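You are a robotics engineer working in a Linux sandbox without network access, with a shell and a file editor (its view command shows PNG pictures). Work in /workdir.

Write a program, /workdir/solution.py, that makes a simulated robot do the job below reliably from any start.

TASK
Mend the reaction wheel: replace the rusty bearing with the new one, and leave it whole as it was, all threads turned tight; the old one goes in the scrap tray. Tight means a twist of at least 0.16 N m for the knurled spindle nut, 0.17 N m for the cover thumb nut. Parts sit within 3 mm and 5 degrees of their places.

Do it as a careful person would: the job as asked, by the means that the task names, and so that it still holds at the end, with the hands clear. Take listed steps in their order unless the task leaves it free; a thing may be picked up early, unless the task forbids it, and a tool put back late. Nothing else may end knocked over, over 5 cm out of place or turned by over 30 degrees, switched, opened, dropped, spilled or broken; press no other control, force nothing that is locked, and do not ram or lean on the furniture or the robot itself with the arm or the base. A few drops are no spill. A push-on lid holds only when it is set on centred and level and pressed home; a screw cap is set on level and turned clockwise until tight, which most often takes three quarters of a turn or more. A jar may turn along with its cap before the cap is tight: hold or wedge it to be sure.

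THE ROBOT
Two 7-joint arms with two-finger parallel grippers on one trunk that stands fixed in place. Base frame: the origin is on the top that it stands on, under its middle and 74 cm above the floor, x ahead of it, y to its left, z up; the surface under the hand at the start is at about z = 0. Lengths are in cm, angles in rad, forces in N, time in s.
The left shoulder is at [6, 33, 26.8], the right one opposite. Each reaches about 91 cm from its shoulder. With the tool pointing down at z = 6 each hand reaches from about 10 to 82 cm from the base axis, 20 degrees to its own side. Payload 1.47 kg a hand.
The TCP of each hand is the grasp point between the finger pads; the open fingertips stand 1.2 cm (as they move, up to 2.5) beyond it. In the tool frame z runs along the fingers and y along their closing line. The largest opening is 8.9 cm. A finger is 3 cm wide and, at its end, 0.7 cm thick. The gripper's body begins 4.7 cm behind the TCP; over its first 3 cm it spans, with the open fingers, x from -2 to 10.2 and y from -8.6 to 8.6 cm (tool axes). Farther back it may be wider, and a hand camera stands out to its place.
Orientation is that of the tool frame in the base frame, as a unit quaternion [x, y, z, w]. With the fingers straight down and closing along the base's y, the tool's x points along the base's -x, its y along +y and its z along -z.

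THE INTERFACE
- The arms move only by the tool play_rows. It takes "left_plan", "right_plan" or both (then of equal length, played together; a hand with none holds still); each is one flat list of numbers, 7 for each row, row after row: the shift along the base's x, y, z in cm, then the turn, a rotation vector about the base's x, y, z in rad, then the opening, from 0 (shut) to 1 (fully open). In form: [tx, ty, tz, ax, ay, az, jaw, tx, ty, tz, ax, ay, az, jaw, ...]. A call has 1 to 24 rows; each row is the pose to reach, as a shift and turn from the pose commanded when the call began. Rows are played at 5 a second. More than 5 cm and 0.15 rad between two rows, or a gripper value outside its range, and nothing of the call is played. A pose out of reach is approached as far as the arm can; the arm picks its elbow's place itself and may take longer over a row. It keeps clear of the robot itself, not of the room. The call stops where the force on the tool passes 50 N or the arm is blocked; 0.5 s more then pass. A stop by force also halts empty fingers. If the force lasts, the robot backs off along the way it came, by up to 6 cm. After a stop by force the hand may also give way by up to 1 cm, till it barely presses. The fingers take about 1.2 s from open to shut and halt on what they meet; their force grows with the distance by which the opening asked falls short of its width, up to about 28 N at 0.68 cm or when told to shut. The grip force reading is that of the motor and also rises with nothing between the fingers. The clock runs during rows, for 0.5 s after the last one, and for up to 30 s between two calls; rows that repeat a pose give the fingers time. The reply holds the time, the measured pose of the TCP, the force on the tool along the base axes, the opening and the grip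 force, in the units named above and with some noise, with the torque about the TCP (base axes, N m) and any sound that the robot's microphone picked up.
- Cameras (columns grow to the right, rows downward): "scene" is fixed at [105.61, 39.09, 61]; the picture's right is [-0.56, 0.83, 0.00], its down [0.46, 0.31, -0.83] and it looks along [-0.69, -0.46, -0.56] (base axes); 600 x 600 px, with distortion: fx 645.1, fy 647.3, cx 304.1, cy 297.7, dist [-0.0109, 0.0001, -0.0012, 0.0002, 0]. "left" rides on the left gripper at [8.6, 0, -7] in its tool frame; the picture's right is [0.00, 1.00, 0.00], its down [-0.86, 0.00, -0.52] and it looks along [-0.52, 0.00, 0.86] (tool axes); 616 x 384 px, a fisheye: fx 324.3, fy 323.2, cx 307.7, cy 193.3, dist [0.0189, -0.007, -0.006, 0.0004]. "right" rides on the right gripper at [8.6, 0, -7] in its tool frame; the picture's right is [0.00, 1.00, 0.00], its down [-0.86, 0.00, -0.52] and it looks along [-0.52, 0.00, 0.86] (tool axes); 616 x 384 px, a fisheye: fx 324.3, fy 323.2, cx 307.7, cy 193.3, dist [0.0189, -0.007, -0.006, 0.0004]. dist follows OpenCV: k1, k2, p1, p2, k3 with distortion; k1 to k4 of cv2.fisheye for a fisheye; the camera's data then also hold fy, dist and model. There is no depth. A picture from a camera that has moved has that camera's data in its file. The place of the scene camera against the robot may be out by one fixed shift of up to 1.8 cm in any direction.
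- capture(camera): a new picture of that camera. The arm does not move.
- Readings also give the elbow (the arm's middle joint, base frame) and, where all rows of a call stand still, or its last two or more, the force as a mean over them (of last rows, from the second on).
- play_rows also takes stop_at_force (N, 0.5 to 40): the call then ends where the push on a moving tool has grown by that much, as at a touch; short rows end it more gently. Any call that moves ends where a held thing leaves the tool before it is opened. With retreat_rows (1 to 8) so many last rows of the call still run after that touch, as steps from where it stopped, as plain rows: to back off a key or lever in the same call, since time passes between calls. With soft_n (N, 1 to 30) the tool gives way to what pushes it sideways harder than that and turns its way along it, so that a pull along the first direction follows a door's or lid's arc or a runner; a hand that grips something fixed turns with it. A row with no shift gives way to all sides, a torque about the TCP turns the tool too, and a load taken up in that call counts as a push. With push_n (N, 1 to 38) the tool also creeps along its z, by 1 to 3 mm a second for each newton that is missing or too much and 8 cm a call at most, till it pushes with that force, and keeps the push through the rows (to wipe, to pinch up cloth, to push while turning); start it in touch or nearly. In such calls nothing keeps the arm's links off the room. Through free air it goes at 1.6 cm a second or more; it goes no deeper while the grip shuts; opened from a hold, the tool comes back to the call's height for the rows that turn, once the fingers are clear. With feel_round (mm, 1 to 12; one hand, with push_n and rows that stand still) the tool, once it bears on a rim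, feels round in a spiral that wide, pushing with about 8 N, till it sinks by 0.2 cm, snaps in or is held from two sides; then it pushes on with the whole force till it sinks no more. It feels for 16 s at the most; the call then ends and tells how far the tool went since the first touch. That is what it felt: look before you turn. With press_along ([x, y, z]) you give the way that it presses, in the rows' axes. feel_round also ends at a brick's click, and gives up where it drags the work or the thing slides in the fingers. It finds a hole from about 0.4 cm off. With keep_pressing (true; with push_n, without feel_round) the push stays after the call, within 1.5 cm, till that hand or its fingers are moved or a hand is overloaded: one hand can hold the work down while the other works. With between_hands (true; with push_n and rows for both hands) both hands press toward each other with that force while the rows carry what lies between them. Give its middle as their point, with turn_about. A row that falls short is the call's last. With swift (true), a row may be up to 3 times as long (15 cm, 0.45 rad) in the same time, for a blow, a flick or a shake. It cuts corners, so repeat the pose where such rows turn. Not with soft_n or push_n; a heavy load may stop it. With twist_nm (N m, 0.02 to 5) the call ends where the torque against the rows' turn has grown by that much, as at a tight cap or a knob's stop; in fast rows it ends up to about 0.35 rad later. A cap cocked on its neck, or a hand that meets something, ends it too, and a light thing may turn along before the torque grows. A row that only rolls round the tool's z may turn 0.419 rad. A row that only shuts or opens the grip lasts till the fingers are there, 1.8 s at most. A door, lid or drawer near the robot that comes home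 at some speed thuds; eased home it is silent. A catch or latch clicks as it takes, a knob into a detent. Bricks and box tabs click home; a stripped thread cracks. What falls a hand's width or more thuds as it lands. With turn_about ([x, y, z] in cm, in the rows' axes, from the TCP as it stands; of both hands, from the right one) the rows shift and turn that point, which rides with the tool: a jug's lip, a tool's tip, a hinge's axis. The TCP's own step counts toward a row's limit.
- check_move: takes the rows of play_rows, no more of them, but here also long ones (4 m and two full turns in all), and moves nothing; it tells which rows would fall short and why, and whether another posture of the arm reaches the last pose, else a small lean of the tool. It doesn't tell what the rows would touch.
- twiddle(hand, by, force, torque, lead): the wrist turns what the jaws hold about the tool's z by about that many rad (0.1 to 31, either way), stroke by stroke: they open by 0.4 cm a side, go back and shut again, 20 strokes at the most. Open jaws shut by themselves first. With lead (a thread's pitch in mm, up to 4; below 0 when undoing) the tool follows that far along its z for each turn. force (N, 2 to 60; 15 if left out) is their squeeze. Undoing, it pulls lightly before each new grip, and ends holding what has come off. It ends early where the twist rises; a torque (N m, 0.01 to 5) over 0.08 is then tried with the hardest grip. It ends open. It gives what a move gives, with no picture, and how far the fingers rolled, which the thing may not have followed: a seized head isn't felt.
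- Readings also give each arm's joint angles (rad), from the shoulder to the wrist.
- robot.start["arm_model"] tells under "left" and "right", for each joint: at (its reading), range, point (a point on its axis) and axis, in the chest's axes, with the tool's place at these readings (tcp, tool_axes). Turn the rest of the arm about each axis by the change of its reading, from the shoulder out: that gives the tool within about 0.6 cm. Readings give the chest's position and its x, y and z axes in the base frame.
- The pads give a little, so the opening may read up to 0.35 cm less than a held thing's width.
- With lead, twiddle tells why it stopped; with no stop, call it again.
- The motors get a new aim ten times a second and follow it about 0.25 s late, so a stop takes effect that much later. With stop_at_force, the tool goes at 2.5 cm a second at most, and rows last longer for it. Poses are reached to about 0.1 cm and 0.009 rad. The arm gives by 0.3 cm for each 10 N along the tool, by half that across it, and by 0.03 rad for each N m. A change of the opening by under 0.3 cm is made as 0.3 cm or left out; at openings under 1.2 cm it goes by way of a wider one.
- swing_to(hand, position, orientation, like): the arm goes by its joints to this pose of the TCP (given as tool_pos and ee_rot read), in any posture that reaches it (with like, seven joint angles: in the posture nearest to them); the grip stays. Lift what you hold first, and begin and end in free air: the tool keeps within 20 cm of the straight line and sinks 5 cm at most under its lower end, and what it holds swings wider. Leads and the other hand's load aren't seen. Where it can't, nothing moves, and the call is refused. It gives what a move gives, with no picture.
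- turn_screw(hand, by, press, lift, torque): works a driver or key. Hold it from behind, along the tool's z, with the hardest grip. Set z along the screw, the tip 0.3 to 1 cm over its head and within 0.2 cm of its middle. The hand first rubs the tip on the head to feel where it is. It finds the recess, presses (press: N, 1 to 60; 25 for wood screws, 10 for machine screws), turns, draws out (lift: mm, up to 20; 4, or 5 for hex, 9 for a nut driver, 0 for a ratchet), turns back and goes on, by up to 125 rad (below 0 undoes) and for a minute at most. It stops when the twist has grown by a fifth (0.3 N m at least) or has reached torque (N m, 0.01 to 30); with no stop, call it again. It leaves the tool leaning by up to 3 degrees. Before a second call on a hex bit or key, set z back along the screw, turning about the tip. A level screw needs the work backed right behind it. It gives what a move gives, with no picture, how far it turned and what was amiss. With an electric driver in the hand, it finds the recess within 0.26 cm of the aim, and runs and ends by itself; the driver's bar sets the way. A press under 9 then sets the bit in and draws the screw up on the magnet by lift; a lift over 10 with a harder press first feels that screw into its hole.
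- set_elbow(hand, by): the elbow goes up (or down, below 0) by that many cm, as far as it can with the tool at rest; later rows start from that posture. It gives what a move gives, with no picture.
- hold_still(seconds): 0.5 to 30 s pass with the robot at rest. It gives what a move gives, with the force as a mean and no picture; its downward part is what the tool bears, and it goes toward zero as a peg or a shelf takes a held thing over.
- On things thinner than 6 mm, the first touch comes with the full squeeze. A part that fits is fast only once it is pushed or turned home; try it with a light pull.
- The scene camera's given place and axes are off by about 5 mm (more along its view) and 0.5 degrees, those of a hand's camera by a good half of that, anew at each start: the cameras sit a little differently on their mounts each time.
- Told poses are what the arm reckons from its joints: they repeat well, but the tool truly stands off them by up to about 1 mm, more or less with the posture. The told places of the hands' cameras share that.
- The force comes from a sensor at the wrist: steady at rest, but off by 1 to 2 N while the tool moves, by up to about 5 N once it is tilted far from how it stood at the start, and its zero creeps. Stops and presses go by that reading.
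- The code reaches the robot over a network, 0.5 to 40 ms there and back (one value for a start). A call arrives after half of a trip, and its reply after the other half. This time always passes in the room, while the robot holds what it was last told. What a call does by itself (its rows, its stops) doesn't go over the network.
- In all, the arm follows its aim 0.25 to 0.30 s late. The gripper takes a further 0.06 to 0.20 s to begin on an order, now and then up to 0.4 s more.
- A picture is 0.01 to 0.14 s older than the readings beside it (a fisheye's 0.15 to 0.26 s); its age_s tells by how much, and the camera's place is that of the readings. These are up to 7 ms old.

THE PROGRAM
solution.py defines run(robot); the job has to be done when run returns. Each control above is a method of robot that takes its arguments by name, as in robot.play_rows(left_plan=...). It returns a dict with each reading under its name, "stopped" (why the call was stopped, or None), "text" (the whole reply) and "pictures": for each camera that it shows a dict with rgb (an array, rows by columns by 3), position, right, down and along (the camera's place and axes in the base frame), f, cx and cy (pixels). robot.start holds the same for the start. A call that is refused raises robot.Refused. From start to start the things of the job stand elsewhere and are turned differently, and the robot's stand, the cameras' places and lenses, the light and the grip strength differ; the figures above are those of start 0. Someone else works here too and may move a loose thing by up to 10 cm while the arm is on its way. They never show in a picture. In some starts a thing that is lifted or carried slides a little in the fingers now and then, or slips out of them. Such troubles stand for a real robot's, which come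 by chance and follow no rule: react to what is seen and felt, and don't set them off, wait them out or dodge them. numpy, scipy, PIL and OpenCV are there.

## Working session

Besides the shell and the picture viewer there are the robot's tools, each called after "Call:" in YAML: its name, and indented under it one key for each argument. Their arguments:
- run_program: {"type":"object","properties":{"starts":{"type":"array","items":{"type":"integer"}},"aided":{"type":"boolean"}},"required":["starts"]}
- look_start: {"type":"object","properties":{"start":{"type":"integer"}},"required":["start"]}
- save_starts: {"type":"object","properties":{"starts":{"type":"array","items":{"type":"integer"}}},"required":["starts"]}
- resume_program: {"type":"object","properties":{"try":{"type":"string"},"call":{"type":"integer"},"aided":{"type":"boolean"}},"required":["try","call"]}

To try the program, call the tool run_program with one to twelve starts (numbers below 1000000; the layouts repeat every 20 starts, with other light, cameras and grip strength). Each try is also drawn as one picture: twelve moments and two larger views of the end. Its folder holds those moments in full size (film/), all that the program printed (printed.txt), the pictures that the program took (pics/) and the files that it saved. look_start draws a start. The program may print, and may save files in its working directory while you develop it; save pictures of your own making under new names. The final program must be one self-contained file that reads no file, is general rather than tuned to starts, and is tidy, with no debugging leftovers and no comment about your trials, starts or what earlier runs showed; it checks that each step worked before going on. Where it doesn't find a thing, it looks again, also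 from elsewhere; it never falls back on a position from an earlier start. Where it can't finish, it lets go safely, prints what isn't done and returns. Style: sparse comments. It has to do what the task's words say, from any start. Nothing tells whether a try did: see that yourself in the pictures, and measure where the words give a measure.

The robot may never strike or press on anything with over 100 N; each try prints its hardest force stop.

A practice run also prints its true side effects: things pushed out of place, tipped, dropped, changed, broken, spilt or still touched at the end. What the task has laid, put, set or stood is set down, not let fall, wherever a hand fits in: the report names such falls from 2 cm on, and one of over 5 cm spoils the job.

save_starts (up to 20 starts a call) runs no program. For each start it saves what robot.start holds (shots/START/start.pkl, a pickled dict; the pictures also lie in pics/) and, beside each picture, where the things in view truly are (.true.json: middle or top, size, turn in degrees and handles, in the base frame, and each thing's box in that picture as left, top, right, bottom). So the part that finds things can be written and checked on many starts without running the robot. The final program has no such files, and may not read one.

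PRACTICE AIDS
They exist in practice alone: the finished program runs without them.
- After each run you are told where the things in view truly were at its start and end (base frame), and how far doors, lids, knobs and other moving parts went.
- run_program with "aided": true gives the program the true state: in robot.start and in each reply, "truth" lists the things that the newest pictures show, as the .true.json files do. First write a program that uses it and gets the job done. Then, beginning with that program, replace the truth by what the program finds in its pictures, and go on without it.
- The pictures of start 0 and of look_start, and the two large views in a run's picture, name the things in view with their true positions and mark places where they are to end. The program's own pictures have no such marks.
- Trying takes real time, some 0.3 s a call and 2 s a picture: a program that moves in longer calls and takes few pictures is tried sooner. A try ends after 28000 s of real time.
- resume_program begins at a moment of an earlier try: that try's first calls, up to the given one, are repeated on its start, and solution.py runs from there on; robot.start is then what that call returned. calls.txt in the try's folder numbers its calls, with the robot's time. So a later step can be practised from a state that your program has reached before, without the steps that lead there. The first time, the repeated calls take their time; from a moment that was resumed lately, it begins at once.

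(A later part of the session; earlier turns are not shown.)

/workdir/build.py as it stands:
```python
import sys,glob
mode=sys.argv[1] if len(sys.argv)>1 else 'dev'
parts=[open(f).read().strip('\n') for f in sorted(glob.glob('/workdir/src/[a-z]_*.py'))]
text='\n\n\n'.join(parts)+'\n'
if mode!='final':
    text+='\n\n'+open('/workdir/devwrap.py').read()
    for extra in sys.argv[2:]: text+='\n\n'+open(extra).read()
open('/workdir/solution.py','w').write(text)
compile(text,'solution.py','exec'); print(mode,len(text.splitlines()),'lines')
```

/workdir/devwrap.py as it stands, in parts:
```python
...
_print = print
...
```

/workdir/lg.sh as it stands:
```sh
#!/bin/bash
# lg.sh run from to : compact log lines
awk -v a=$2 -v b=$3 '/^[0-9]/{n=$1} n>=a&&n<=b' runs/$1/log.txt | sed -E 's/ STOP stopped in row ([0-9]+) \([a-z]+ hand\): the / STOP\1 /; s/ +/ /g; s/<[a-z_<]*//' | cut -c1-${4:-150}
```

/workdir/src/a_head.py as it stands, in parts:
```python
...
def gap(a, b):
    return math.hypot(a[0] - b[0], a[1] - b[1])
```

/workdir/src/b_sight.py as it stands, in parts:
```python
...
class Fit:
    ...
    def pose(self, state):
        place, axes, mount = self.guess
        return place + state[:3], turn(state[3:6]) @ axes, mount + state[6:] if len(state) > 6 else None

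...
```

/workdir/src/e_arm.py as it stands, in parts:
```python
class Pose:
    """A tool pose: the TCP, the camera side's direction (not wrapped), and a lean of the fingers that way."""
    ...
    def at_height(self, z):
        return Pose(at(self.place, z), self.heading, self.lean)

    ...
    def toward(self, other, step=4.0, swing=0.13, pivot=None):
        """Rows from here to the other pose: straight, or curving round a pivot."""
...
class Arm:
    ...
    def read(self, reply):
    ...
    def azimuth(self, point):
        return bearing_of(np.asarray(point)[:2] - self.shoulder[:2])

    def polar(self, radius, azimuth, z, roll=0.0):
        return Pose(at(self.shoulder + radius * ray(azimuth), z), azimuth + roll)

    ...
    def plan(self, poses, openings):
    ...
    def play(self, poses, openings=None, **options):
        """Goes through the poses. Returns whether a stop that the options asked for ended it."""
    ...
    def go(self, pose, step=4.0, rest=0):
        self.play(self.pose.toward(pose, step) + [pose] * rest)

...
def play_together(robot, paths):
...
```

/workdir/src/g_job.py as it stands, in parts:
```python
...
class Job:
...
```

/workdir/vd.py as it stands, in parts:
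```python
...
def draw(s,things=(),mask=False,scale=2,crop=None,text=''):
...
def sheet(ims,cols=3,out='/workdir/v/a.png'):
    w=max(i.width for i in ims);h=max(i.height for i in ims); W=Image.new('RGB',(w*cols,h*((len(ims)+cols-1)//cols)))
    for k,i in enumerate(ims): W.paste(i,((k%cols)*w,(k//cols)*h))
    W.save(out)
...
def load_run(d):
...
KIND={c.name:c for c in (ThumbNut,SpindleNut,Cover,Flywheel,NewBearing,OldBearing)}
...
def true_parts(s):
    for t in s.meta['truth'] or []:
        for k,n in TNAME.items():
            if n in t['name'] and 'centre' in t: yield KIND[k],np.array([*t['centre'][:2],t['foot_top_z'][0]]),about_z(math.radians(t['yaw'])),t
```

```bash
cd /workdir; for r in 019_start3 019_start4; do for n in $(grep -B1 "slipped" runs/$r/log.txt | grep -E "^[0-9]" | cut -d' ' -f1); do echo "--$r"; ./lg.sh $r $((n-2)) $((n+1)) | head -4; ./lg.sh $r $n $((n+40)) | grep -E "sight|check_load|!!!" | head -5; done; done; echo; grep -E "check_load|held" runs/019_start*/log.txt | grep -E "BAD|False|tilt [1-9]" | cut -c10-150 | awk 'NR<=40'
```

```text
--019_start3
273 431 r feel_to 4 stop_=7 [21.27 10.41 5.58] h1.23 l0.004 F[0.0 -0.1 0.4] T[0.03 0.03 -0.01] w4.41 j-0.22 e53 
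274 432 r close_on 2 [21.27 10.39 5.57] h1.23 l0.004 F[-0.1 -0.3 0.5] T[0.06 0.02 -0.01] w3.12 j-0.22 e53 
275 435 r feel_to 13 stop_=14 [21.29 10.40 10.48] h1.23 l0.003 F[-0.1 -0.3 0.2] T[0.06 0.01 -0.01] w0.00 j-0.12 e54 STOP13 held thing left the tool 
!!! the rusty bearing slipped out of the fingers; trying again
!!! the rusty bearing slipped out of the fingers; trying again
 sight rusty bearing shot 28 span 16 NONE err [-0.01 -0.10 -3.00] yaw -92.0 tilt 0 BAD
 sight rusty bearing shot 28 span 10 NONE err [-0.01 -0.12 -3.00] yaw -92.0 tilt 0 BAD
 sight rusty bearing shot 31 span 28 NONE err [-0.01 -0.10 -3.00] yaw -92.0 tilt 0 BAD
 sight rusty bearing shot 31 span 10 at [21.29 10.40 2.93] yaw -0.0 sup 0.47 n 408 err [-0.01 -0.10 -0.07] yaw -92.0 tilt 0
--019_start4
385 657 l travel 20 [29.66 13.65 11.85] h0.79 l0.000 F[-0.0 0.3 -0.2] T[-0.04 -0.04 -0.01] w0.00 j1.29 e55 
!!! the cover slipped out of the fingers; trying again
386 658 l set_opening 1 [29.66 13.65 11.84] h0.79 l0.000 F[-0.4 0.4 0.2] T[-0.06 -0.03 -0.01] w1.00 j1.29 e55 
!!! the cover slipped out of the fingers; trying again
 sight cover shot 42 span 16 NONE err [-21.04 -26.15 0.00] yaw -171.0 tilt 0 BAD
 sight cover shot 42 span 10 NONE err [-21.08 -26.19 0.00] yaw -171.0 tilt 0 BAD
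 sight cover shot 45 span 28 NONE err [-21.04 -26.15 0.00] yaw -171.0 tilt 0 BAD
 sight cover shot 45 span 10 NONE err [-21.08 -26.19 0.00] yaw -171.0 tilt 0 BAD
--019_start4
479 803 l feel_to 7 stop_=7 [50.48 39.59 3.02] h0.33 l0.003 F[-0.3 -0.1 0.1] T[0.02 -0.03 -0.03] w7.16 j0.05 e53 
480 805 l close_on 2 [50.47 39.58 3.02] h0.33 l0.003 F[-0.3 -0.1 0.2] T[-0.07 0.08 -0.04] w5.00 j0.05 e53 
481 806 l lift 3 [50.47 39.59 8.04] h0.33 l0.002 F[-0.2 -0.4 -0.2] T[0.06 -0.01 -0.03] w3.44 j0.11 e54 STOP3 held thing left the tool; 
!!! the cover slipped out of the fingers; trying again
!!! the cover slipped out of the fingers; trying again
 sight cover shot 57 span 16 at [50.42 39.37 -0.01] yaw 19.5 sup 0.69 n 692 err [0.12 0.07 -0.01] yaw -160.0 tilt 0
 sight cover shot 58 span 1.5 at [50.40 39.39 -0.02] yaw 19.5 sup 0.67 n 232 err [0.10 0.09 -0.02] yaw -160.0 tilt 0
510 844 l check_load hold [29.61 13.64 11.83] h0.79 l0.002 F[-0.4 -0.1 -1.2] T[0.02 -0.02 -0.02] w4.96 j1.38 e55 
 check_load True shot 59 [-0.01 0.00 3.00] lean 0.000 err [0.10 0.13 0.13] yaw -130.0 tilt 0

start0/log.txt:   held thumb nut offset [-0.03 0.00 2.97] err [0.07 0.01 0.00] yaw 28.0 tilt 1
start0/log.txt:   check_load True shot 53 [-0.03 0.00 2.97] lean 0.000 err [0.07 0.01 0.00] yaw 28.0 tilt 1
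start11/log.txt:   held thumb nut offset [-0.04 0.00 3.01] err [-0.02 -0.05 -0.01] yaw 79.0 tilt 1
start11/log.txt:   check_load True shot 44 [-0.04 0.00 3.01] lean 0.000 err [-0.02 -0.05 -0.01] yaw 79.0 tilt 1
start13/log.txt:   check_load False shot 26 [0.03 0.00 2.57] lean 0.000 err [-0.05 -0.08 0.07] yaw -66.0 tilt 0
start14/log.txt:   held cover offset [0.03 0.00 2.97] err [-0.02 0.02 0.97] yaw -178.0 tilt 7 BAD
start14/log.txt:   check_load True shot 42 [0.22 -0.04 3.04] lean -0.041 err [0.17 0.03 0.91] yaw -178.0 tilt 7 BAD
start2/log.txt:   held rusty bearing offset [0.01 0.00 2.57] err [0.18 0.22 0.42] yaw 16.0 tilt 11 BAD
start2/log.txt:   check_load False shot 35 [0.05 0.00 2.68] lean 0.000 err [-0.22 0.09 -0.03] yaw -158.0 tilt 0
start2/log.txt:   check_load False shot 39 [0.02 0.00 2.69] lean 0.000 err [-0.19 0.07 -0.06] yaw -150.0 tilt 0
start2/log.txt:   check_load False shot 47 [0.00 0.00 2.63] lean 0.000 err [-0.16 0.08 -0.01] yaw -147.0 tilt 0
start2/log.txt:   held spindle nut offset [-0.00 0.00 2.64] err [-0.07 -0.00 -0.04] yaw -149.0 tilt 1
start2/log.txt:   check_load True shot 51 [-0.00 0.00 2.64] lean 0.000 err [-0.07 -0.00 -0.04] yaw -149.0 tilt 1
start2/log.txt:   check_load False shot 57 [0.05 0.00 2.93] lean 0.000 err [-0.17 0.01 -0.05] yaw -145.0 tilt 0
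start2/log.txt:   check_load False shot 64 [0.03 0.00 2.94] lean 0.000 err [-0.14 0.18 0.01] yaw 174.0 tilt 0
start2/log.txt:   check_load False shot 68 [0.09 0.00 2.93] lean 0.000 err [-0.15 0.01 0.01] yaw -140.0 tilt 0
start2/log.txt:   held thumb nut offset [0.04 0.00 2.97] err [-0.09 0.08 -0.02] yaw 178.0 tilt 1
start2/log.txt:   check_load False shot 72 [0.04 0.00 2.97] lean 0.000 err [-0.09 0.08 -0.02] yaw 178.0 tilt 1
start2/log.txt:   held thumb nut offset [0.04 0.00 2.97] err [0.10 0.06 0.02] yaw 53.0 tilt 1
start2/log.txt:   check_load True shot 73 [0.04 0.00 2.97] lean 0.000 err [0.10 0.06 0.02] yaw 53.0 tilt 1
start2/log.txt:   check_load False shot 76 [-0.02 0.00 2.94] lean 0.000 err [-0.20 0.07 -0.02] yaw -179.0 tilt 0
start2/log.txt:   check_load False shot 80 [0.00 0.00 2.91] lean 0.000 err [-0.16 0.12 0.03] yaw -177.0 tilt 0
start2/log.txt:   check_load False shot 84 [-0.04 0.00 2.98] lean 0.000 err [-0.16 0.15 -0.02] yaw -176.0 tilt 0
start2/log.txt:   held thumb nut offset [0.02 0.00 2.95] err [-0.12 0.06 0.01] yaw -175.0 tilt 1
start2/log.txt:   check_load False shot 88 [0.02 0.00 2.95] lean 0.000 err [-0.12 0.06 0.01] yaw -175.0 tilt 1
start2/log.txt:   held thumb nut offset [0.02 0.00 2.95] err [0.19 0.09 0.02] yaw 54.0 tilt 1
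start2/log.txt:   check_load True shot 89 [0.02 0.00 2.95] lean 0.000 err [0.19 0.09 0.02] yaw 54.0 tilt 1
start3/log.txt:   held rusty bearing offset [0.01 0.00 2.57] err [-0.20 -0.04 0.29] yaw -157.0 tilt 12 BAD
start3/log.txt:   held spindle nut offset [0.03 0.00 2.67] err [0.17 0.02 0.04] yaw 125.0 tilt 1
start3/log.txt:   check_load True shot 41 [0.03 0.00 2.67] lean 0.000 err [0.17 0.02 0.04] yaw 125.0 tilt 1
start3/log.txt:   held thumb nut offset [0.03 0.00 2.93] err [0.08 0.03 -0.03] yaw 110.0 tilt 1
start3/log.txt:   check_load False shot 50 [0.03 0.00 2.93] lean 0.000 err [0.08 0.03 -0.03] yaw 110.0 tilt 1
start3/log.txt:   held thumb nut offset [0.03 0.00 2.93] err [-0.05 -0.07 -0.02] yaw -23.0 tilt 1
start3/log.txt:   check_load True shot 51 [0.03 0.00 2.93] lean 0.000 err [-0.05 -0.07 -0.02] yaw -23.0 tilt 1
start3/log.txt:   held thumb nut offset [0.01 0.00 2.91] err [0.12 -0.02 -0.03] yaw 104.0 tilt 1
start3/log.txt:   check_load True shot 54 [0.01 0.00 2.91] lean 0.000 err [0.12 -0.02 -0.03] yaw 104.0 tilt 1
start4/log.txt:   held cover offset [0.07 0.00 2.98] err [0.04 0.09 1.09] yaw -132.0 tilt 7 BAD
start4/log.txt:   check_load False shot 51 [0.07 0.00 2.98] lean 0.000 err [0.04 0.09 1.09] yaw -132.0 tilt 7 BAD
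start4/log.txt:   held cover offset [0.07 0.00 2.98] err [0.11 -0.05 0.87] yaw -160.0 tilt 6 BAD
start4/log.txt:   check_load False shot 52 [0.07 0.00 2.98] lean 0.000 err [0.11 -0.05 0.87] yaw -160.0 tilt 6 BAD
```

```bash
cd /workdir; ./lg.sh 019_start4 380 385; grep -E "sight cover" runs/019_start4/log.txt | cut -c1-130; ./lg.sh 019_start14 383 405 | cut -c1-130;  python3 - <<'EOF'
from vd import *
ims=[]
for run,ks in (('019_start14',(42,43)),('019_start4',(51,)),('019_start2',(26,27,28,35,57)),('019_start3',(34,35,50)),('019_start5',(38,39))):
  S=load_run(run)
  for k in ks:
    s=S[k]
    if s.meta['load']:
        n,off,ax=s.meta['load']
        if run[-2:] in('t2','t3') and 'rusty' in n and all(t[3]['tilt']<5 for t in true_parts(s)): continue
        th=[(KIND[n].shape,s.tool_place+s.tool_axes@off,s.tool_axes@ax)]
    else: th=[(c.shape,p,a) for c,p,a,t in true_parts(s) if gap(p,s.tool_place)<3][:1]
    if th: ims.append(draw(s,th,scale=1 if 'Cover' in str([c for c in KIND.values() if c.shape is th[0][0]]) else 2,crop=320,text=run+' '+str(k)))
sheet(ims,4)
EOF
```

```text
380 649 l feel_to 7 stop_=7 [50.67 39.65 3.03] h0.14 l0.003 F[-0.5 0.3 0.1] T[-0.04 -0.06 -0.02] w7.12 j-0.07 e53 
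381 651 l close_on 2 [50.67 39.66 3.03] h0.14 l0.006 F[-0.3 0.1 0.3] T[-0.16 0.02 -0.08] w5.00 j-0.06 e53 
382 652 l lift 3 [50.68 39.68 8.01] h0.14 l0.007 F[-0.2 0.3 0.2] T[-0.03 -0.01 -0.01] w3.96 j-0.03 e54 STOP3 held thing left the tool; 
385 657 l travel 20 [29.66 13.65 11.85] h0.79 l0.000 F[-0.0 0.3 -0.2] T[-0.04 -0.04 -0.01] w0.00 j1.29 e55 
!!! the cover slipped out of the fingers; trying again
   sight cover shot 21 span 2.0 at [50.67 39.64 -0.01] yaw 7.7 sup 0.74 n 232 err [0.07 0.04 -0.01] yaw -171.0 tilt 0
   sight cover shot 39 span 1.5 at [50.64 39.65 -0.01] yaw 7.6 sup 0.71 n 232 err [0.04 0.05 -0.01] yaw -171.0 tilt 0
   sight cover shot 42 span 16 NONE err [-21.04 -26.15 0.00] yaw -171.0 tilt 0 BAD
   sight cover shot 42 span 10 NONE err [-21.08 -26.19 0.00] yaw -171.0 tilt 0 BAD
   sight cover shot 45 span 28 NONE err [-21.04 -26.15 0.00] yaw -171.0 tilt 0 BAD
   sight cover shot 45 span 10 NONE err [-21.08 -26.19 0.00] yaw -171.0 tilt 0 BAD
   sight cover shot 48 span 45 at [50.80 39.91 0.00] yaw 10.5 sup 0.68 n 449 err [0.10 0.11 0.00] yaw -171.0 tilt 0
   sight cover shot 49 span 1.5 at [50.76 39.85 -0.00] yaw 8.6 sup 0.75 n 232 err [0.06 0.05 -0.00] yaw -171.0 tilt 0
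   sight cover shot 53 span 2.0 at [50.51 39.59 0.00] yaw 18.8 sup 0.73 n 232 err [0.11 0.09 0.00] yaw -160.0 tilt 0
   sight cover shot 54 span 1.5 at [50.48 39.58 -0.00] yaw 18.8 sup 0.71 n 232 err [0.08 0.08 -0.00] yaw -160.0 tilt 0
   sight cover shot 57 span 16 at [50.42 39.37 -0.01] yaw 19.5 sup 0.69 n 692 err [0.12 0.07 -0.01] yaw -160.0 tilt 0
   sight cover shot 58 span 1.5 at [50.40 39.39 -0.02] yaw 19.5 sup 0.67 n 232 err [0.10 0.09 -0.02] yaw -160.0 tilt 0
   sight cover shot 62 span 2.0 at [49.92 39.18 -0.00] yaw 18.2 sup 0.70 n 232 err [0.02 -0.02 -0.00] yaw -161.0 tilt 0
   sight cover shot 63 span 1.5 at [49.95 39.18 -0.01] yaw 18.2 sup 0.73 n 232 err [0.05 -0.02 -0.01] yaw -161.0 tilt 0
383 668 l pick_up hold [26.58 -10.69 9.97] h-1.14 l0.003 F[0.3 -0.4 0.1] T[0.07 0.05 0.00] w7.12 j0.05 e54 
 sight cover shot 40 span 1.5 at [26.64 -10.71 -0.02] yaw 114.1 sup 0.61 n 232 err [0.04 -0.01 -0.02] yaw 115.0 tilt 0
385 669 l settle 3 [26.58 -10.71 5.74] h-1.14 l0.002 F[0.0 -0.3 -0.1] T[0.03 -0.01 -0.01] w7.12 j0.09 e53 
386 670 l settle 2 [26.67 -10.68 5.76] h-1.15 l0.002 F[-0.1 -0.4 -0.1] T[0.04 -0.03 -0.01] w7.12 j0.07 e53 
387 672 l feel_to 7 stop_=7 [26.62 -10.69 2.92] h-1.15 l0.002 F[0.0 -0.3 0.2] T[0.03 -0.01 -0.01] w7.12 j0.08 e52 
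388 674 l close_on 2 [26.65 -10.68 2.97] h-1.15 l0.002 F[-0.1 -0.3 -0.0] T[-0.06 -0.04 -0.04] w4.99 j0.08 e52 
389 675 l lift 3 [26.63 -10.68 8.03] h-1.15 l0.004 F[-0.1 0.1 -1.5] T[-0.02 -0.01 -0.01] w4.99 j0.05 e53 
392 680 l travel 20 [55.56 3.68 11.81] h0.01 l0.003 F[0.0 -0.5 -1.9] T[0.04 -0.01 -0.01] w4.99 j0.52 e50 
393 681 l check_load hold [55.56 3.69 11.78] h0.01 l0.003 F[0.1 -0.4 -1.5] T[0.05 0.01 -0.01] w4.99 j0.52 e50 
 held cover offset [0.03 0.00 2.97] err [-0.02 -0.02 0.21] yaw -176.0 tilt 0
 check_load True shot 41 [0.03 0.00 2.97] lean 0.000 err [-0.02 -0.02 0.21] yaw -176.0 tilt 0
395 682 l slide_on 1 [55.57 3.69 10.98] h0.01 l0.004 F[0.0 -0.6 -1.7] T[0.09 -0.01 -0.01] w4.99 j0.52 e50 
396 683 l settle 2 [55.53 3.70 10.21] h0.01 l0.003 F[-0.1 -0.4 -1.7] T[0.05 -0.02 0.00] w4.99 j0.52 e50 
397 684 l feel_to 13 stop_=4 [55.59 3.65 10.02] h0.01 l0.003 F[-0.3 -0.2 0.0] T[0.05 -0.08 0.00] w4.99 j0.50 e50 STOP4 force on th
398 691 l feel_for_hole 2 push_=7 feel_=4 [55.38 4.01 9.21] h-0.01 l0.004 F[-1.2 -0.3 4.3] T[0.02 -0.14 -0.02] w4.99 j0.48 e50 STO
399 692 l feel_to 8 stop_=4 [55.38 4.02 9.21] h-0.01 l0.004 F[-0.4 0.0 0.4] T[-0.01 -0.03 -0.01] w4.99 j0.49 e50 STOP3 force on th
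400 699 l feel_for_hole 2 push_=7 feel_=4 [55.29 4.09 9.17] h-0.02 l0.016 F[-1.7 0.4 5.0] T[0.09 -0.14 -0.05] w4.99 j0.49 e50 STOP
401 700 l feel_to 8 stop_=4 [55.29 4.09 9.18] h-0.02 l0.016 F[0.0 -0.8 0.2] T[0.12 -0.03 -0.02] w4.99 j0.49 e50 STOP3 force on the
402 717 l feel_for_hole 2 push_=7 feel_=4 [55.13 3.98 9.09] h-0.08 l0.014 F[-0.0 -0.6 5.1] T[0.12 -0.09 -0.10] w4.96 j0.42 e50 {'t
403 718 l feel_to 8 stop_=4 [55.13 3.96 9.09] h-0.08 l0.010 F[0.2 -0.8 0.7] T[0.00 0.02 0.00] w4.96 j0.43 e50 STOP3 force on the t
404 727 l feel_for_hole 2 push_=7 feel_=4 [55.24 4.03 9.08] h-0.15 l0.006 F[0.7 0.3 5.4] T[0.10 0.05 0.03] w4.93 j0.36 e50 STOP st
405 728 l feel_to 4 stop_=14 [55.24 4.01 10.33] h-0.15 l0.008 F[0.0 -0.8 -1.6] T[0.03 0.00 0.03] w4.93 j0.36 e50 
```

View /workdir/v/a.png

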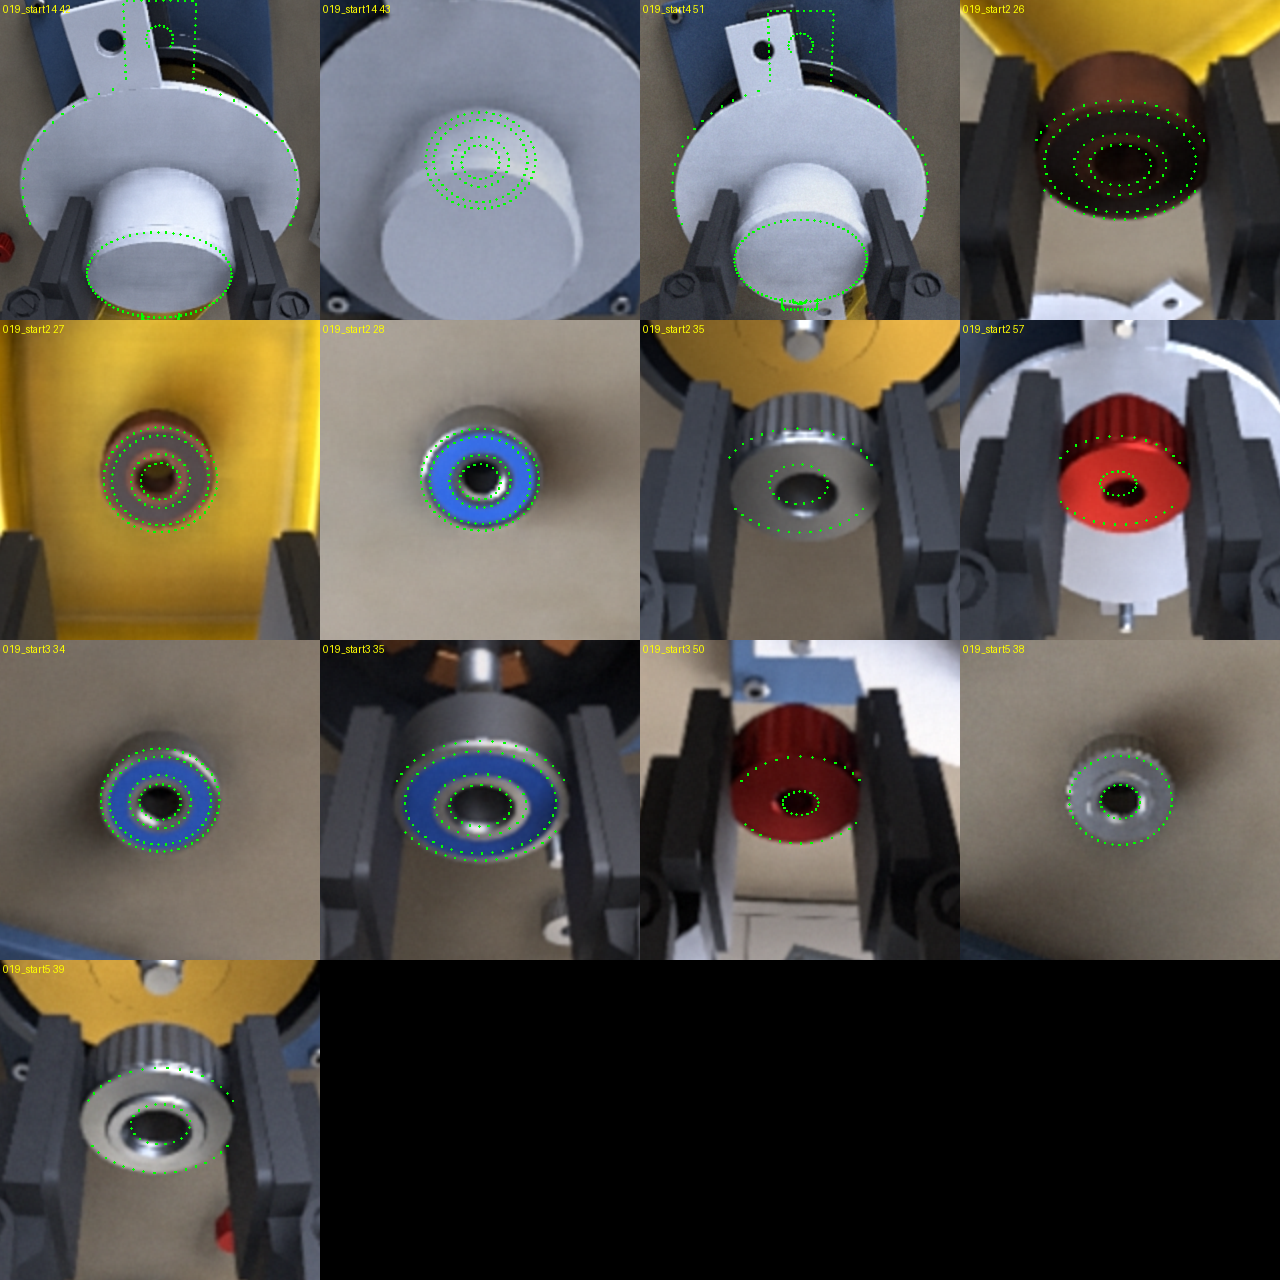

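```bash
cd /workdir; for s in 7 10 13; do echo "== $s"; grep -E "calibrated|survey tray" runs/019_start$s/log.txt | cut -c1-250; grep -E " check " runs/019_start$s/log.txt | cut -d' ' -f3- | sed -E 's/[0-9.]+ cm/X cm/g; s/rows? [0-9, ]+/row N /g' | cut -c1-330 | sort | uniq -c | sort -rn | head -5; done; grep -E "calibrated" runs/019_start*/log.txt | cut -c10-150; ./lg.sh 019_start10 226 275 | grep -v " check " | head -24
```

```text
== 7
   calibrated left [-0.183 0.073 0.270 0.003 0.002 0.001] wheel [8.72 -10.47 0.00] -89.8 err [0.02 0.03 0.00] yaw 90.0 tilt 0
   survey tray [11.52 12.73  0.  ] new [ 20.02 -13.27   0.  ] leaflet (array([-9.12, -4.76,  0.  ]), np.float64(-3.2615926535897932)) merits [np.float64(4.7), np.float64(0.68)]
     12 can_follow<route<travel<views_ left hand would fall short: row N (row N : the arm would meet the other arm; short by X cm and 0.087 rad; another posture of the arm reaches the last pose)
      7 can_follow<reachable<best_pose left hand would fall short: row N (row N : the arm would meet the other arm; short by X cm and 0.297 rad; no clear posture reaches the last pose from here; it does with the tool turned by [-0.14, -0.227, 0.0] rad about the base axes)
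      7 can_follow<reachable<best_pose left hand would fall short: row N (row N : the arm would meet the other arm; short by X cm and 0.279 rad; no clear posture reaches the last pose from here; it does with the tool turned by [-0.192, -0.192, 0.0] rad about the base axes)
      7 can_follow<reachable<best_pose left hand would fall short: row N (row N : the arm would meet the other arm; short by X cm and 0.262 rad; no clear posture reaches the last pose from here; it does with the tool turned by [-0.262, -0.07, 0.0] rad about the base axes)
      7 can_follow<reachable<best_pose left hand would fall short: row N (row N : the arm would meet the other arm; short by X cm and 0.262 rad; no clear posture reaches the last pose from here; it does with the tool turned by [-0.227, -0.122, 0.0] rad about the base axes)
== 10
   calibrated left [0.138 -0.096 -0.116 0.001 0.005 0.003] wheel [21.37 10.38 0.00] -90.0 err [0.07 -0.12 0.00] yaw -90.0 tilt 0
   survey tray [ 18.97 -22.42   0.  ] new [28.47 40.28  0.  ] leaflet (array([38.28,  3.54,  0.  ]), np.float64(0.16430088732067613)) merits [np.float64(12.3), np.float64(11.39)]
     25 can_follow<route<travel<scrap left hand would fall short: row N (row N : the arm would meet the other arm; short by X cm and 0.017 rad; no clear posture reaches the last pose from here; it does with the tool turned by [-0.262, -0.052, 0.0] rad about the base axes)
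      8 can_follow<reachable<best_pose left hand would fall short: row N (row N : the arm would meet the other arm; short by X cm and 0.0 rad; another posture of the arm reaches the last pose)
      6 can_follow<route<travel<scrap left hand would fall short: row N (row N : the arm would meet the other arm; short by X cm and 0.017 rad; no clear posture reaches the last pose from here; it does with the tool turned by [-0.262, -0.052, 0.0] rad about
      6 can_follow<reachable<best_pose left hand would fall short: row N (row N : the arm would meet the other arm; short by X cm and 0.14 rad; no clear posture reaches the last pose from here; it does with the tool turned by [-0.244, -0.087, 0.0] rad about the base axes)
      6 can_follow<reachable<best_pose left hand would fall short: row N (row N : the arm would meet the other arm; short by X cm and 0.122 rad; no clear posture reaches the last pose from here; it does with the tool turned by [0.192, 0.175, 0.0] rad about the base axes)
== 13
   calibrated left [0.082 -0.115 0.190 -0.002 -0.001 -0.001] wheel [22.46 13.63 0.00] -134.8 err [-0.04 0.03 0.00] yaw -135.0 tilt 0
   survey tray [  9.66 -17.17   0.  ] new [29.56 21.63  0.  ] leaflet (array([39.49,  5.34,  0.  ]), np.float64(-1.0053981633974483)) merits [np.float64(12.8), np.float64(11.77)]
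     36 can_follow<reachable<best_pose left hand would fall short: row N (row N : the arm would meet the robot's body; short by X cm and 0.035 rad; another posture of the arm reaches the last pose)
     34 can_follow<reachable<best_pose left hand would fall short: row N (row N : the arm would meet the robot's body; short by X cm and 0.192 rad; another posture of the arm reaches the last pose)
     20 can_follow<reachable<best_pose left hand would fall short: row N (row N : the arm would meet the robot's body; short by X cm and 0.175 rad; another posture of the arm reaches the last pose)
     14 can_follow<reachable<best_pose left hand would fall short: row N (row N : the arm would meet the other arm; short by X cm and 0.052 rad; another posture of the arm reaches the last pose)
      7 can_follow<reachable<best_pose left hand would fall short: row N (row N : the arm would meet the other arm; short by X cm and 0.122 rad; no clear posture reaches the last pose from here; it does with the tool turned by [-0.244, -0.105, 0.0] rad about the base axes)
start0/log.txt:   calibrated left [-0.141 -0.100 0.178 -0.001 -0.003 -0.001] wheel [55.58 3.81 0.00] -179.9 err [0.08 0.11 0.00] yaw -180.0 t
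start10/log.txt:   calibrated left [0.138 -0.096 -0.116 0.001 0.005 0.003] wheel [21.37 10.38 0.00] -90.0 err [0.07 -0.12 0.00] yaw -90.0 til
start11/log.txt:   calibrated left [-0.435 0.098 0.003 -0.005 0.004 0.003] wheel [29.51 20.59 0.00] -134.8 err [-0.09 -0.01 0.00] yaw -135.0 
start13/log.txt:   calibrated left [0.082 -0.115 0.190 -0.002 -0.001 -0.001] wheel [22.46 13.63 0.00] -134.8 err [-0.04 0.03 0.00] yaw -135.0
start14/log.txt:   calibrated left [0.174 -0.179 0.421 -0.000 0.004 -0.002] wheel [55.56 3.69 0.00] 180.0 err [0.06 -0.01 0.00] yaw -180.0 ti
start2/log.txt:   calibrated right [0.015 -0.074 0.212 0.001 -0.002 -0.002] wheel [44.56 -3.60 0.00] 0.4 err [0.06 0.10 0.00] yaw 0.0 tilt 0
start3/log.txt:   calibrated right [-0.068 -0.163 0.154 0.000 0.000 -0.000] wheel [21.29 10.38 0.00] -89.7 err [-0.01 -0.12 0.00] yaw -90.0 t
start4/log.txt:   calibrated left [-0.181 -0.044 -0.571 0.006 -0.002 -0.000] wheel [29.62 13.61 0.00] -134.8 err [0.02 0.01 0.00] yaw -135.0 
start5/log.txt:   calibrated left [-0.061 -0.010 0.383 0.003 -0.000 0.000] wheel [26.26 15.48 0.00] -90.0 err [-0.04 -0.02 0.00] yaw -90.0 ti
start6/log.txt:   calibrated left [-0.058 0.028 0.455 -0.000 0.001 0.000] wheel [33.02 17.05 0.00] 44.9 err [-0.08 -0.05 0.00] yaw -135.0 til
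start7/log.txt:   calibrated left [-0.183 0.073 0.270 0.003 0.002 0.001] wheel [8.72 -10.47 0.00] -89.8 err [0.02 0.03 0.00] yaw 90.0 tilt 0
start9/log.txt:   calibrated left [-0.075 -0.061 -0.269 0.002 0.004 -0.002] wheel [55.61 3.64 0.00] 179.8 err [0.11 -0.06 0.00] yaw -180.0 ti
227 416 l lay_down 1 [34.34 51.36 9.32] h0.57 l0.004 F[0.3 -0.2 -4.7] T[0.00 0.07 0.00] w3.59 j0.06 e56 
228 419 l feel_to 10 stop_=5 [34.41 51.39 4.98] h0.57 l0.004 F[0.2 -0.4 -4.7] T[0.07 0.03 0.00] w3.59 j0.02 e56 
229 420 l feel_to 9 stop_=3.5 [34.41 51.38 4.36] h0.57 l0.004 F[0.2 -0.2 -4.4] T[0.04 0.04 0.00] w3.59 j0.01 e56 STOP6 force on the tool changed 
230 422 l set_opening 1 [34.42 51.39 4.36] h0.57 l0.004 F[0.2 -0.2 -1.0] T[0.02 0.06 0.00] w5.17 j0.01 e56 
231 424 l let_go 7 [34.43 51.36 11.35] h0.57 l0.006 F[0.2 -0.5 0.1] T[0.06 0.05 -0.01] w5.17 j0.07 e56 
232 424 l put_aside hold [34.42 51.36 11.33] h0.57 l0.004 F[0.3 -0.4 0.0] T[0.08 0.07 -0.01] w5.17 j0.07 e56 
 sight flywheel shot 25 span 2.0 at [34.41 51.33 0.01] yaw -0.0 sup 0.69 n 147 err [0.11 0.03 0.01] yaw -1.0 tilt 0
=== STEP scrap rusty bearing call 233 real 454 cpu 13
236 428 l travel 16 [21.34 10.33 12.60] h-0.98 l0.004 F[0.1 -0.9 -0.1] T[0.06 0.06 0.00] w5.17 j-0.18 e54 
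237 430 l set_opening 1 [21.35 10.34 12.59] h-0.98 l0.004 F[0.3 -0.3 -0.1] T[0.05 0.07 -0.01] w4.37 j-0.18 e54 
238 431 l settle 4 [21.37 10.36 7.32] h-0.98 l0.004 F[0.3 -0.4 0.2] T[0.07 0.05 -0.01] w4.37 j-0.18 e55 
239 432 l feel_to 4 stop_=7 [21.39 10.37 5.54] h-0.98 l0.004 F[0.5 -0.5 -0.1] T[0.07 0.07 -0.01] w4.37 j-0.17 e56 
240 434 l close_on 2 [21.40 10.35 5.55] h-0.98 l0.004 F[0.3 -0.3 0.3] T[0.08 0.08 -0.01] w3.19 j-0.17 e56 
241 437 l feel_to 13 stop_=14 [21.42 10.32 10.46] h-0.98 l0.004 F[0.3 -0.4 -0.3] T[0.06 0.05 -0.02] w3.19 j-0.18 e54 
242 438 l lift 1 [21.40 10.37 12.10] h-0.98 l0.004 F[0.5 -0.3 -0.6] T[0.05 0.07 -0.01] w3.19 j-0.18 e54 
258 442 l travel 12 [31.84 -4.14 7.48] h-1.86 l0.004 F[0.4 -0.7 -0.6] T[0.09 0.04 -0.01] w3.19 j-0.84 e54 
259 443 l check_load hold [31.84 -4.15 7.50] h-1.86 l0.004 F[0.3 -0.5 -0.4] T[0.09 0.04 0.00] w3.19 j-0.84 e54 
 held rusty bearing offset [-0.05 0.00 2.55] err [-0.06 -0.11 0.05] yaw -141.0 tilt 0
 check_load True shot 26 [-0.05 0.00 2.55] lean 0.000 err [-0.06 -0.11 0.05] yaw -141.0 tilt 0
261 444 l lay_down 1 [31.84 -4.15 7.49] h-1.86 l0.004 F[0.3 -0.5 -0.4] T[0.10 0.05 0.00] w3.19 j-0.84 e54 
262 446 l feel_to 10 stop_=5 [31.89 -4.18 3.20] h-1.86 l0.003 F[0.2 -0.2 -0.1] T[0.03 0.03 0.00] w3.19 j-0.80 e53 
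263 448 l feel_to 9 stop_=3.5 [31.93 -4.24 2.58] h-1.86 l0.004 F[0.4 -0.4 0.4] T[0.07 0.05 -0.01] w3.19 j-0.79 e53 STOP7 force on the tool changed 
264 449 l set_opening 1 [31.93 -4.24 2.57] h-1.86 l0.004 F[0.3 -0.5 0.3] T[0.07 0.06 -0.01] w4.81 j-0.79 e53 
265 451 l let_go 7 [31.85 -4.19 9.56] h-1.86 l0.004 F[0.2 -0.3 0.2] T[0.04 0.07 -0.01] w4.81 j-0.85 e54 
```

```bash
cd /workdir; cat > x_reach.py <<'EOF'
def real_run(robot):
    job = Job(robot); L, R = job.arms
    play_together(robot, {a: a.pose.toward(a.pose.at_height(38)) for a in job.arms})
    play_together(robot, {a: a.pose.toward(a.polar(35, 0.0, 38), pivot=a.shoulder) for a in job.arms})
    L.play(L.pose.toward(Pose((18, -4, 25), L.azimuth((18, -4))), pivot=L.shoulder))
    for r, az in ((30, -0.7), (50, -0.7), (50, 0.0), (50, -1.57), (35, -1.57), (45, -2.4)):
        R.play(R.pose.toward(R.polar(r, az, 38), pivot=R.shoulder))
        _print('park', r, az, R.elbow)
        for site in ((8.7, -17.3, 8.5), (8.7, -3.7, 8.5), (19, -22.5, 3), (9.7, -17.4, 3)):
            out = ''
            for roll in np.arange(-2.4, 2.5, 0.4):
                p = Pose(site, L.azimuth(site) + roll)
                t = robot.check_move(left_plan=L.plan([Pose(L.pose.place, L.pose.heading + roll), p.at_height(25), p], [4.0] * 3))['text']
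                out += '.' if 'fall short' not in t else 'A' if 'other arm' in t else 'B' if 'body' in t else 'x'
            _print('   ', site, out)
    L.play(L.pose.toward(L.polar(45, 0.7, 38), pivot=L.shoulder))
    R.play(R.pose.toward(R.polar(28, 0.6, 30), pivot=R.shoulder))
    for site in ((8.7, -17.3, 8.5), (8.7, -10.5, 6), (8.7, -3.7, 8.5), (19, -22.5, 3), (9.7, -17.4, 3)):
        out = ''
        for roll in np.arange(-2.4, 2.5, 0.4):
            p = Pose(site, R.azimuth(site) + roll)
            t = robot.check_move(right_plan=R.plan([Pose(R.pose.place, R.pose.heading + roll), p.at_height(20), p], [4.0] * 3))['text']
            out += '.' if 'fall short' not in t else 'A' if 'other arm' in t else 'B' if 'body' in t else 'x'
        _print('right', site, out)
    for site in ((8.7, -10.5, 15), (8.7, -17.3, 15), (8.7, -17.3, 12), (8.7, -3.7, 15)):
        R.go(Pose(site, R.azimuth(site) - 1.0)); _print(site, R.elbow, R.roll, robot.hold_still(seconds=0.5)['right_joint angles'])
        try: R.read(robot.set_elbow(hand='right', by=25)); _print('  up', R.elbow, R.roll)
        except robot.Refused as e: _print(e)
EOF
python3 build.py dev x_reach.py
```

```text
dev 1773 lines
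```

Call:
run_program:
  starts: [7]
  aided: true

```text
start 7: the program ran to its end; ended at 22 s after 164 calls; force stops 1, the hardest at 56 N; side effects: none; picture: runs/020_start7/film.png
truly, at the start (base frame, cm): new bearing middle [20.0, -13.2, 0.7], turned -2.0 degrees; domed wheel cover middle [8.7, -10.5, 6.9], turned 90.0 degrees; cover thumb nut middle [8.7, -17.3, 6.6], turned 90.0 degrees; cover thumb nut middle [8.7, -3.7, 6.6], turned 90.0 degrees; scrap top [11.4, 12.7, 0.4], turned -145.0 degrees
truly, at the end (base frame, cm): new bearing middle [20.0, -13.2, 0.7], turned -2.0 degrees; domed wheel cover middle [8.7, -10.5, 6.9], turned 90.0 degrees; cover thumb nut middle [8.7, -17.3, 6.6], turned 90.0 degrees; cover thumb nut middle [8.7, -3.7, 6.6], turned 90.0 degrees; scrap top [11.4, 12.7, 0.4], turned -145.0 degrees; scrap tray middle [11.4, 12.7, 1.3], turned -145.0 degrees; leaflet middle [-19.1, -4.0, 13.3], turned 83.0 degrees
park 30 -0.7 [ -4.1  -26.92  54.09]
    (8.7, -17.3, 8.5) AAAAAAAAAAAAA
    (8.7, -3.7, 8.5) .B...........
    (19, -22.5, 3) AAAAAAAAAAAAA
    (9.7, -17.4, 3) AAAAAAAAAAAAA
park 50 -0.7 [ 12.49 -38.    55.39]
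    (8.7, -17.3, 8.5) AAAAAAAAAAAAA
    (8.7, -3.7, 8.5) .B...........
    (19, -22.5, 3) AAAAAAAAAAAAA
    (9.7, -17.4, 3) AAAAAAAAAAAAA
park 50 0.0 [ 14.01 -33.41  55.49]
    (8.7, -17.3, 8.5) AAAAAAAAAAAAA
    (8.7, -3.7, 8.5) .B...........
    (19, -22.5, 3) AAAAAAAAAAAAA
    (9.7, -17.4, 3) AAAAAAAAAAAAA
aise Trouble(f"the {self.name} arm did not get through: {stop or 'out of reach'}")
<run_path>.Trouble: the right arm did not get through: stopped in row 14 (right hand): the force on the tool passed its limit at 56 N (the readings are from after the stop); the commanded pose is now the measured one
```

View /workdir/runs/020_start7/film.png

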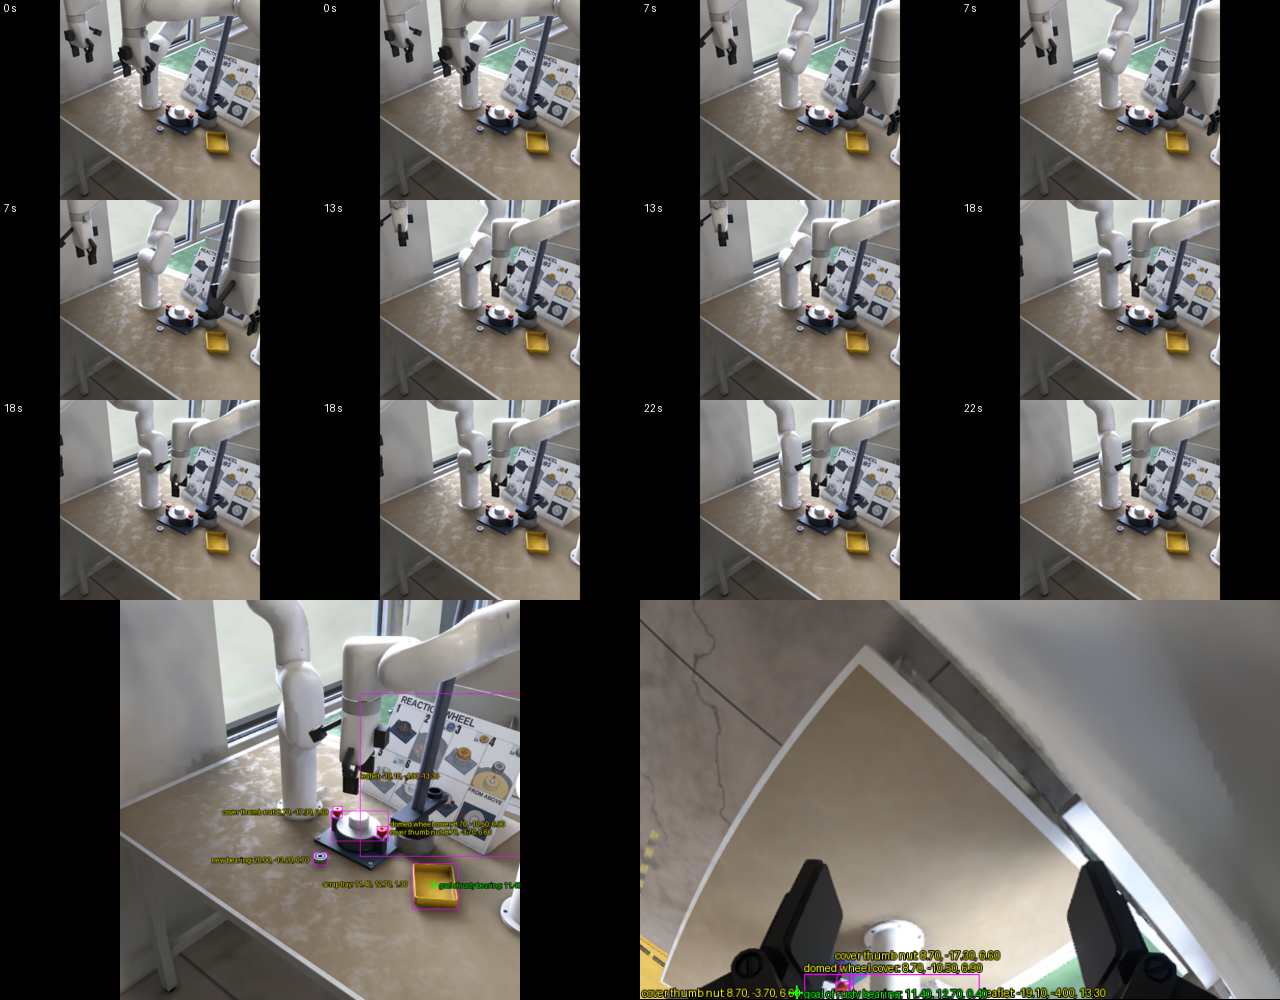

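```bash
cd /workdir; grep -v " check " runs/020_start7/log.txt | grep -E "^[0-9]" | tail -2 | cut -c1-170; grep " check " runs/020_start7/log.txt | sed -n '3p;7p;11p;20p;33p' | cut -c1-300
```

```text
111 18 r  9  [55.99 -33.04 38.00] h0.00 l0.003 F[0.2 -0.2 0.4] T[0.03 0.03 0.01] w8.88 j0.01 e55   
164 22 r  20  [36.66 -72.06 37.77] h-0.77 l0.104 F[-0.7 -0.3 0.0] T[0.09 -0.12 -0.01] w8.88 j-0.09 e55 STOP stopped in row 14 (right hand): the force on the tool passed  
8 check  left hand would fall short: row 2, 3 (row 2: the arm would meet the other arm; short by 6.3 cm and 0.105 rad; no clear posture reaches the last pose from here; it does with the tool turned by [-0.262, 0.0, 0.0] rad about the base axes)
12 check  left hand would fall short: row 2, 3 (row 2: the arm would meet the other arm; short by 7.1 cm and 0.122 rad; no clear posture reaches the last pose from here; it does with the tool turned by [-0.175, -0.192, 0.0] rad about the base axes)
16 check  left hand would fall short: row 2, 3 (row 2: the arm would meet the other arm; short by 6.0 cm and 0.105 rad; no clear posture reaches the last pose from here; it does with the tool turned by [-0.175, -0.192, 0.0] rad about the base axes)
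37 check  left hand would fall short: row 2, 3 (row 2: the arm would meet the other arm; short by 2.8 cm and 0.017 rad; no clear posture reaches the last pose from here; it does with the tool turned by [-0.209, -0.157, 0.0] rad about the base axes)
50 check  left hand would fall short: row 2, 3 (row 2: the arm would meet the other arm; short by 9.1 cm and 0.14 rad; no clear posture reaches the last pose from here; it does with the tool turned by [-0.227, -0.122, 0.0] rad about the base axes)
```

```bash
cd /workdir; cat > x_reach.py <<'EOF'
def real_run(robot):
    job = Job(robot); L, R = job.arms
    play_together(robot, {a: a.pose.toward(a.pose.at_height(38)) for a in job.arms})
    play_together(robot, {a: a.pose.toward(a.polar(35, 0.0, 38), pivot=a.shoulder) for a in job.arms})
    L.play(L.pose.toward(Pose((15, -6, 13), L.azimuth((15, -6))), pivot=L.shoulder))
    def code(t): return '.' if 'fall short' not in t else 'A' if 'other arm' in t else 'B' if 'body' in t else 'x'
    for r, az in ((30, -0.7), (42, -0.5), (30, -1.3), (32, -2.0)):
        R.play(R.pose.toward(R.polar(r, az, 38), pivot=R.shoulder))
        _print('park', r, az, R.elbow)
        for site in ((8.7, -17.3, 8.5), (8.7, -17.3, 12), (8.7, -10.5, 15), (19, -22.5, 3), (9.7, -17.4, 3)):
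            out = ''
            for roll in np.arange(-2.4, 2.5, 0.8):
                p = Pose(site, L.azimuth(site) + roll)
                out += code(robot.check_move(left_plan=L.plan([Pose(L.pose.place, L.pose.heading + roll), p], [4.0] * 2))['text'])
            _print('   ', site, out, end='')
        _print()
    L.play(L.pose.toward(L.pose.at_height(38))); L.play(L.pose.toward(L.polar(30, 0.7, 38), pivot=L.shoulder))
    R.play(R.pose.toward(R.polar(28, 0.6, 30), pivot=R.shoulder))
    for site in ((8.7, -17.3, 8.5), (8.7, -10.5, 6), (8.7, -3.7, 8.5), (19, -22.5, 3), (9.7, -17.4, 3)):
        out = ''
        for roll in np.arange(-2.4, 2.5, 0.4):
            p = Pose(site, R.azimuth(site) + roll)
            out += code(robot.check_move(right_plan=R.plan([Pose(R.pose.place, R.pose.heading + roll), p.at_height(15), p], [4.0] * 3))['text'])
        _print('right', site, out)
    for site in ((12, -10.5, 15), (8.7, -10.5, 15), (8.7, -17.3, 15), (8.7, -17.3, 12), (8.7, -10.5, 12), (8.7, -3.7, 15)):
        R.go(Pose(site, R.azimuth(site) - 1.0)); _print(site, R.elbow, R.roll, robot.hold_still(seconds=0.5)['right_joint angles'])
        robot.capture(camera='scene')
        try: R.read(robot.set_elbow(hand='right', by=25)); _print('  up', R.elbow, R.roll)
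        except robot.Refused as e: _print(e)
EOF
python3 build.py dev x_reach.py
```

```text
dev 1774 lines
```

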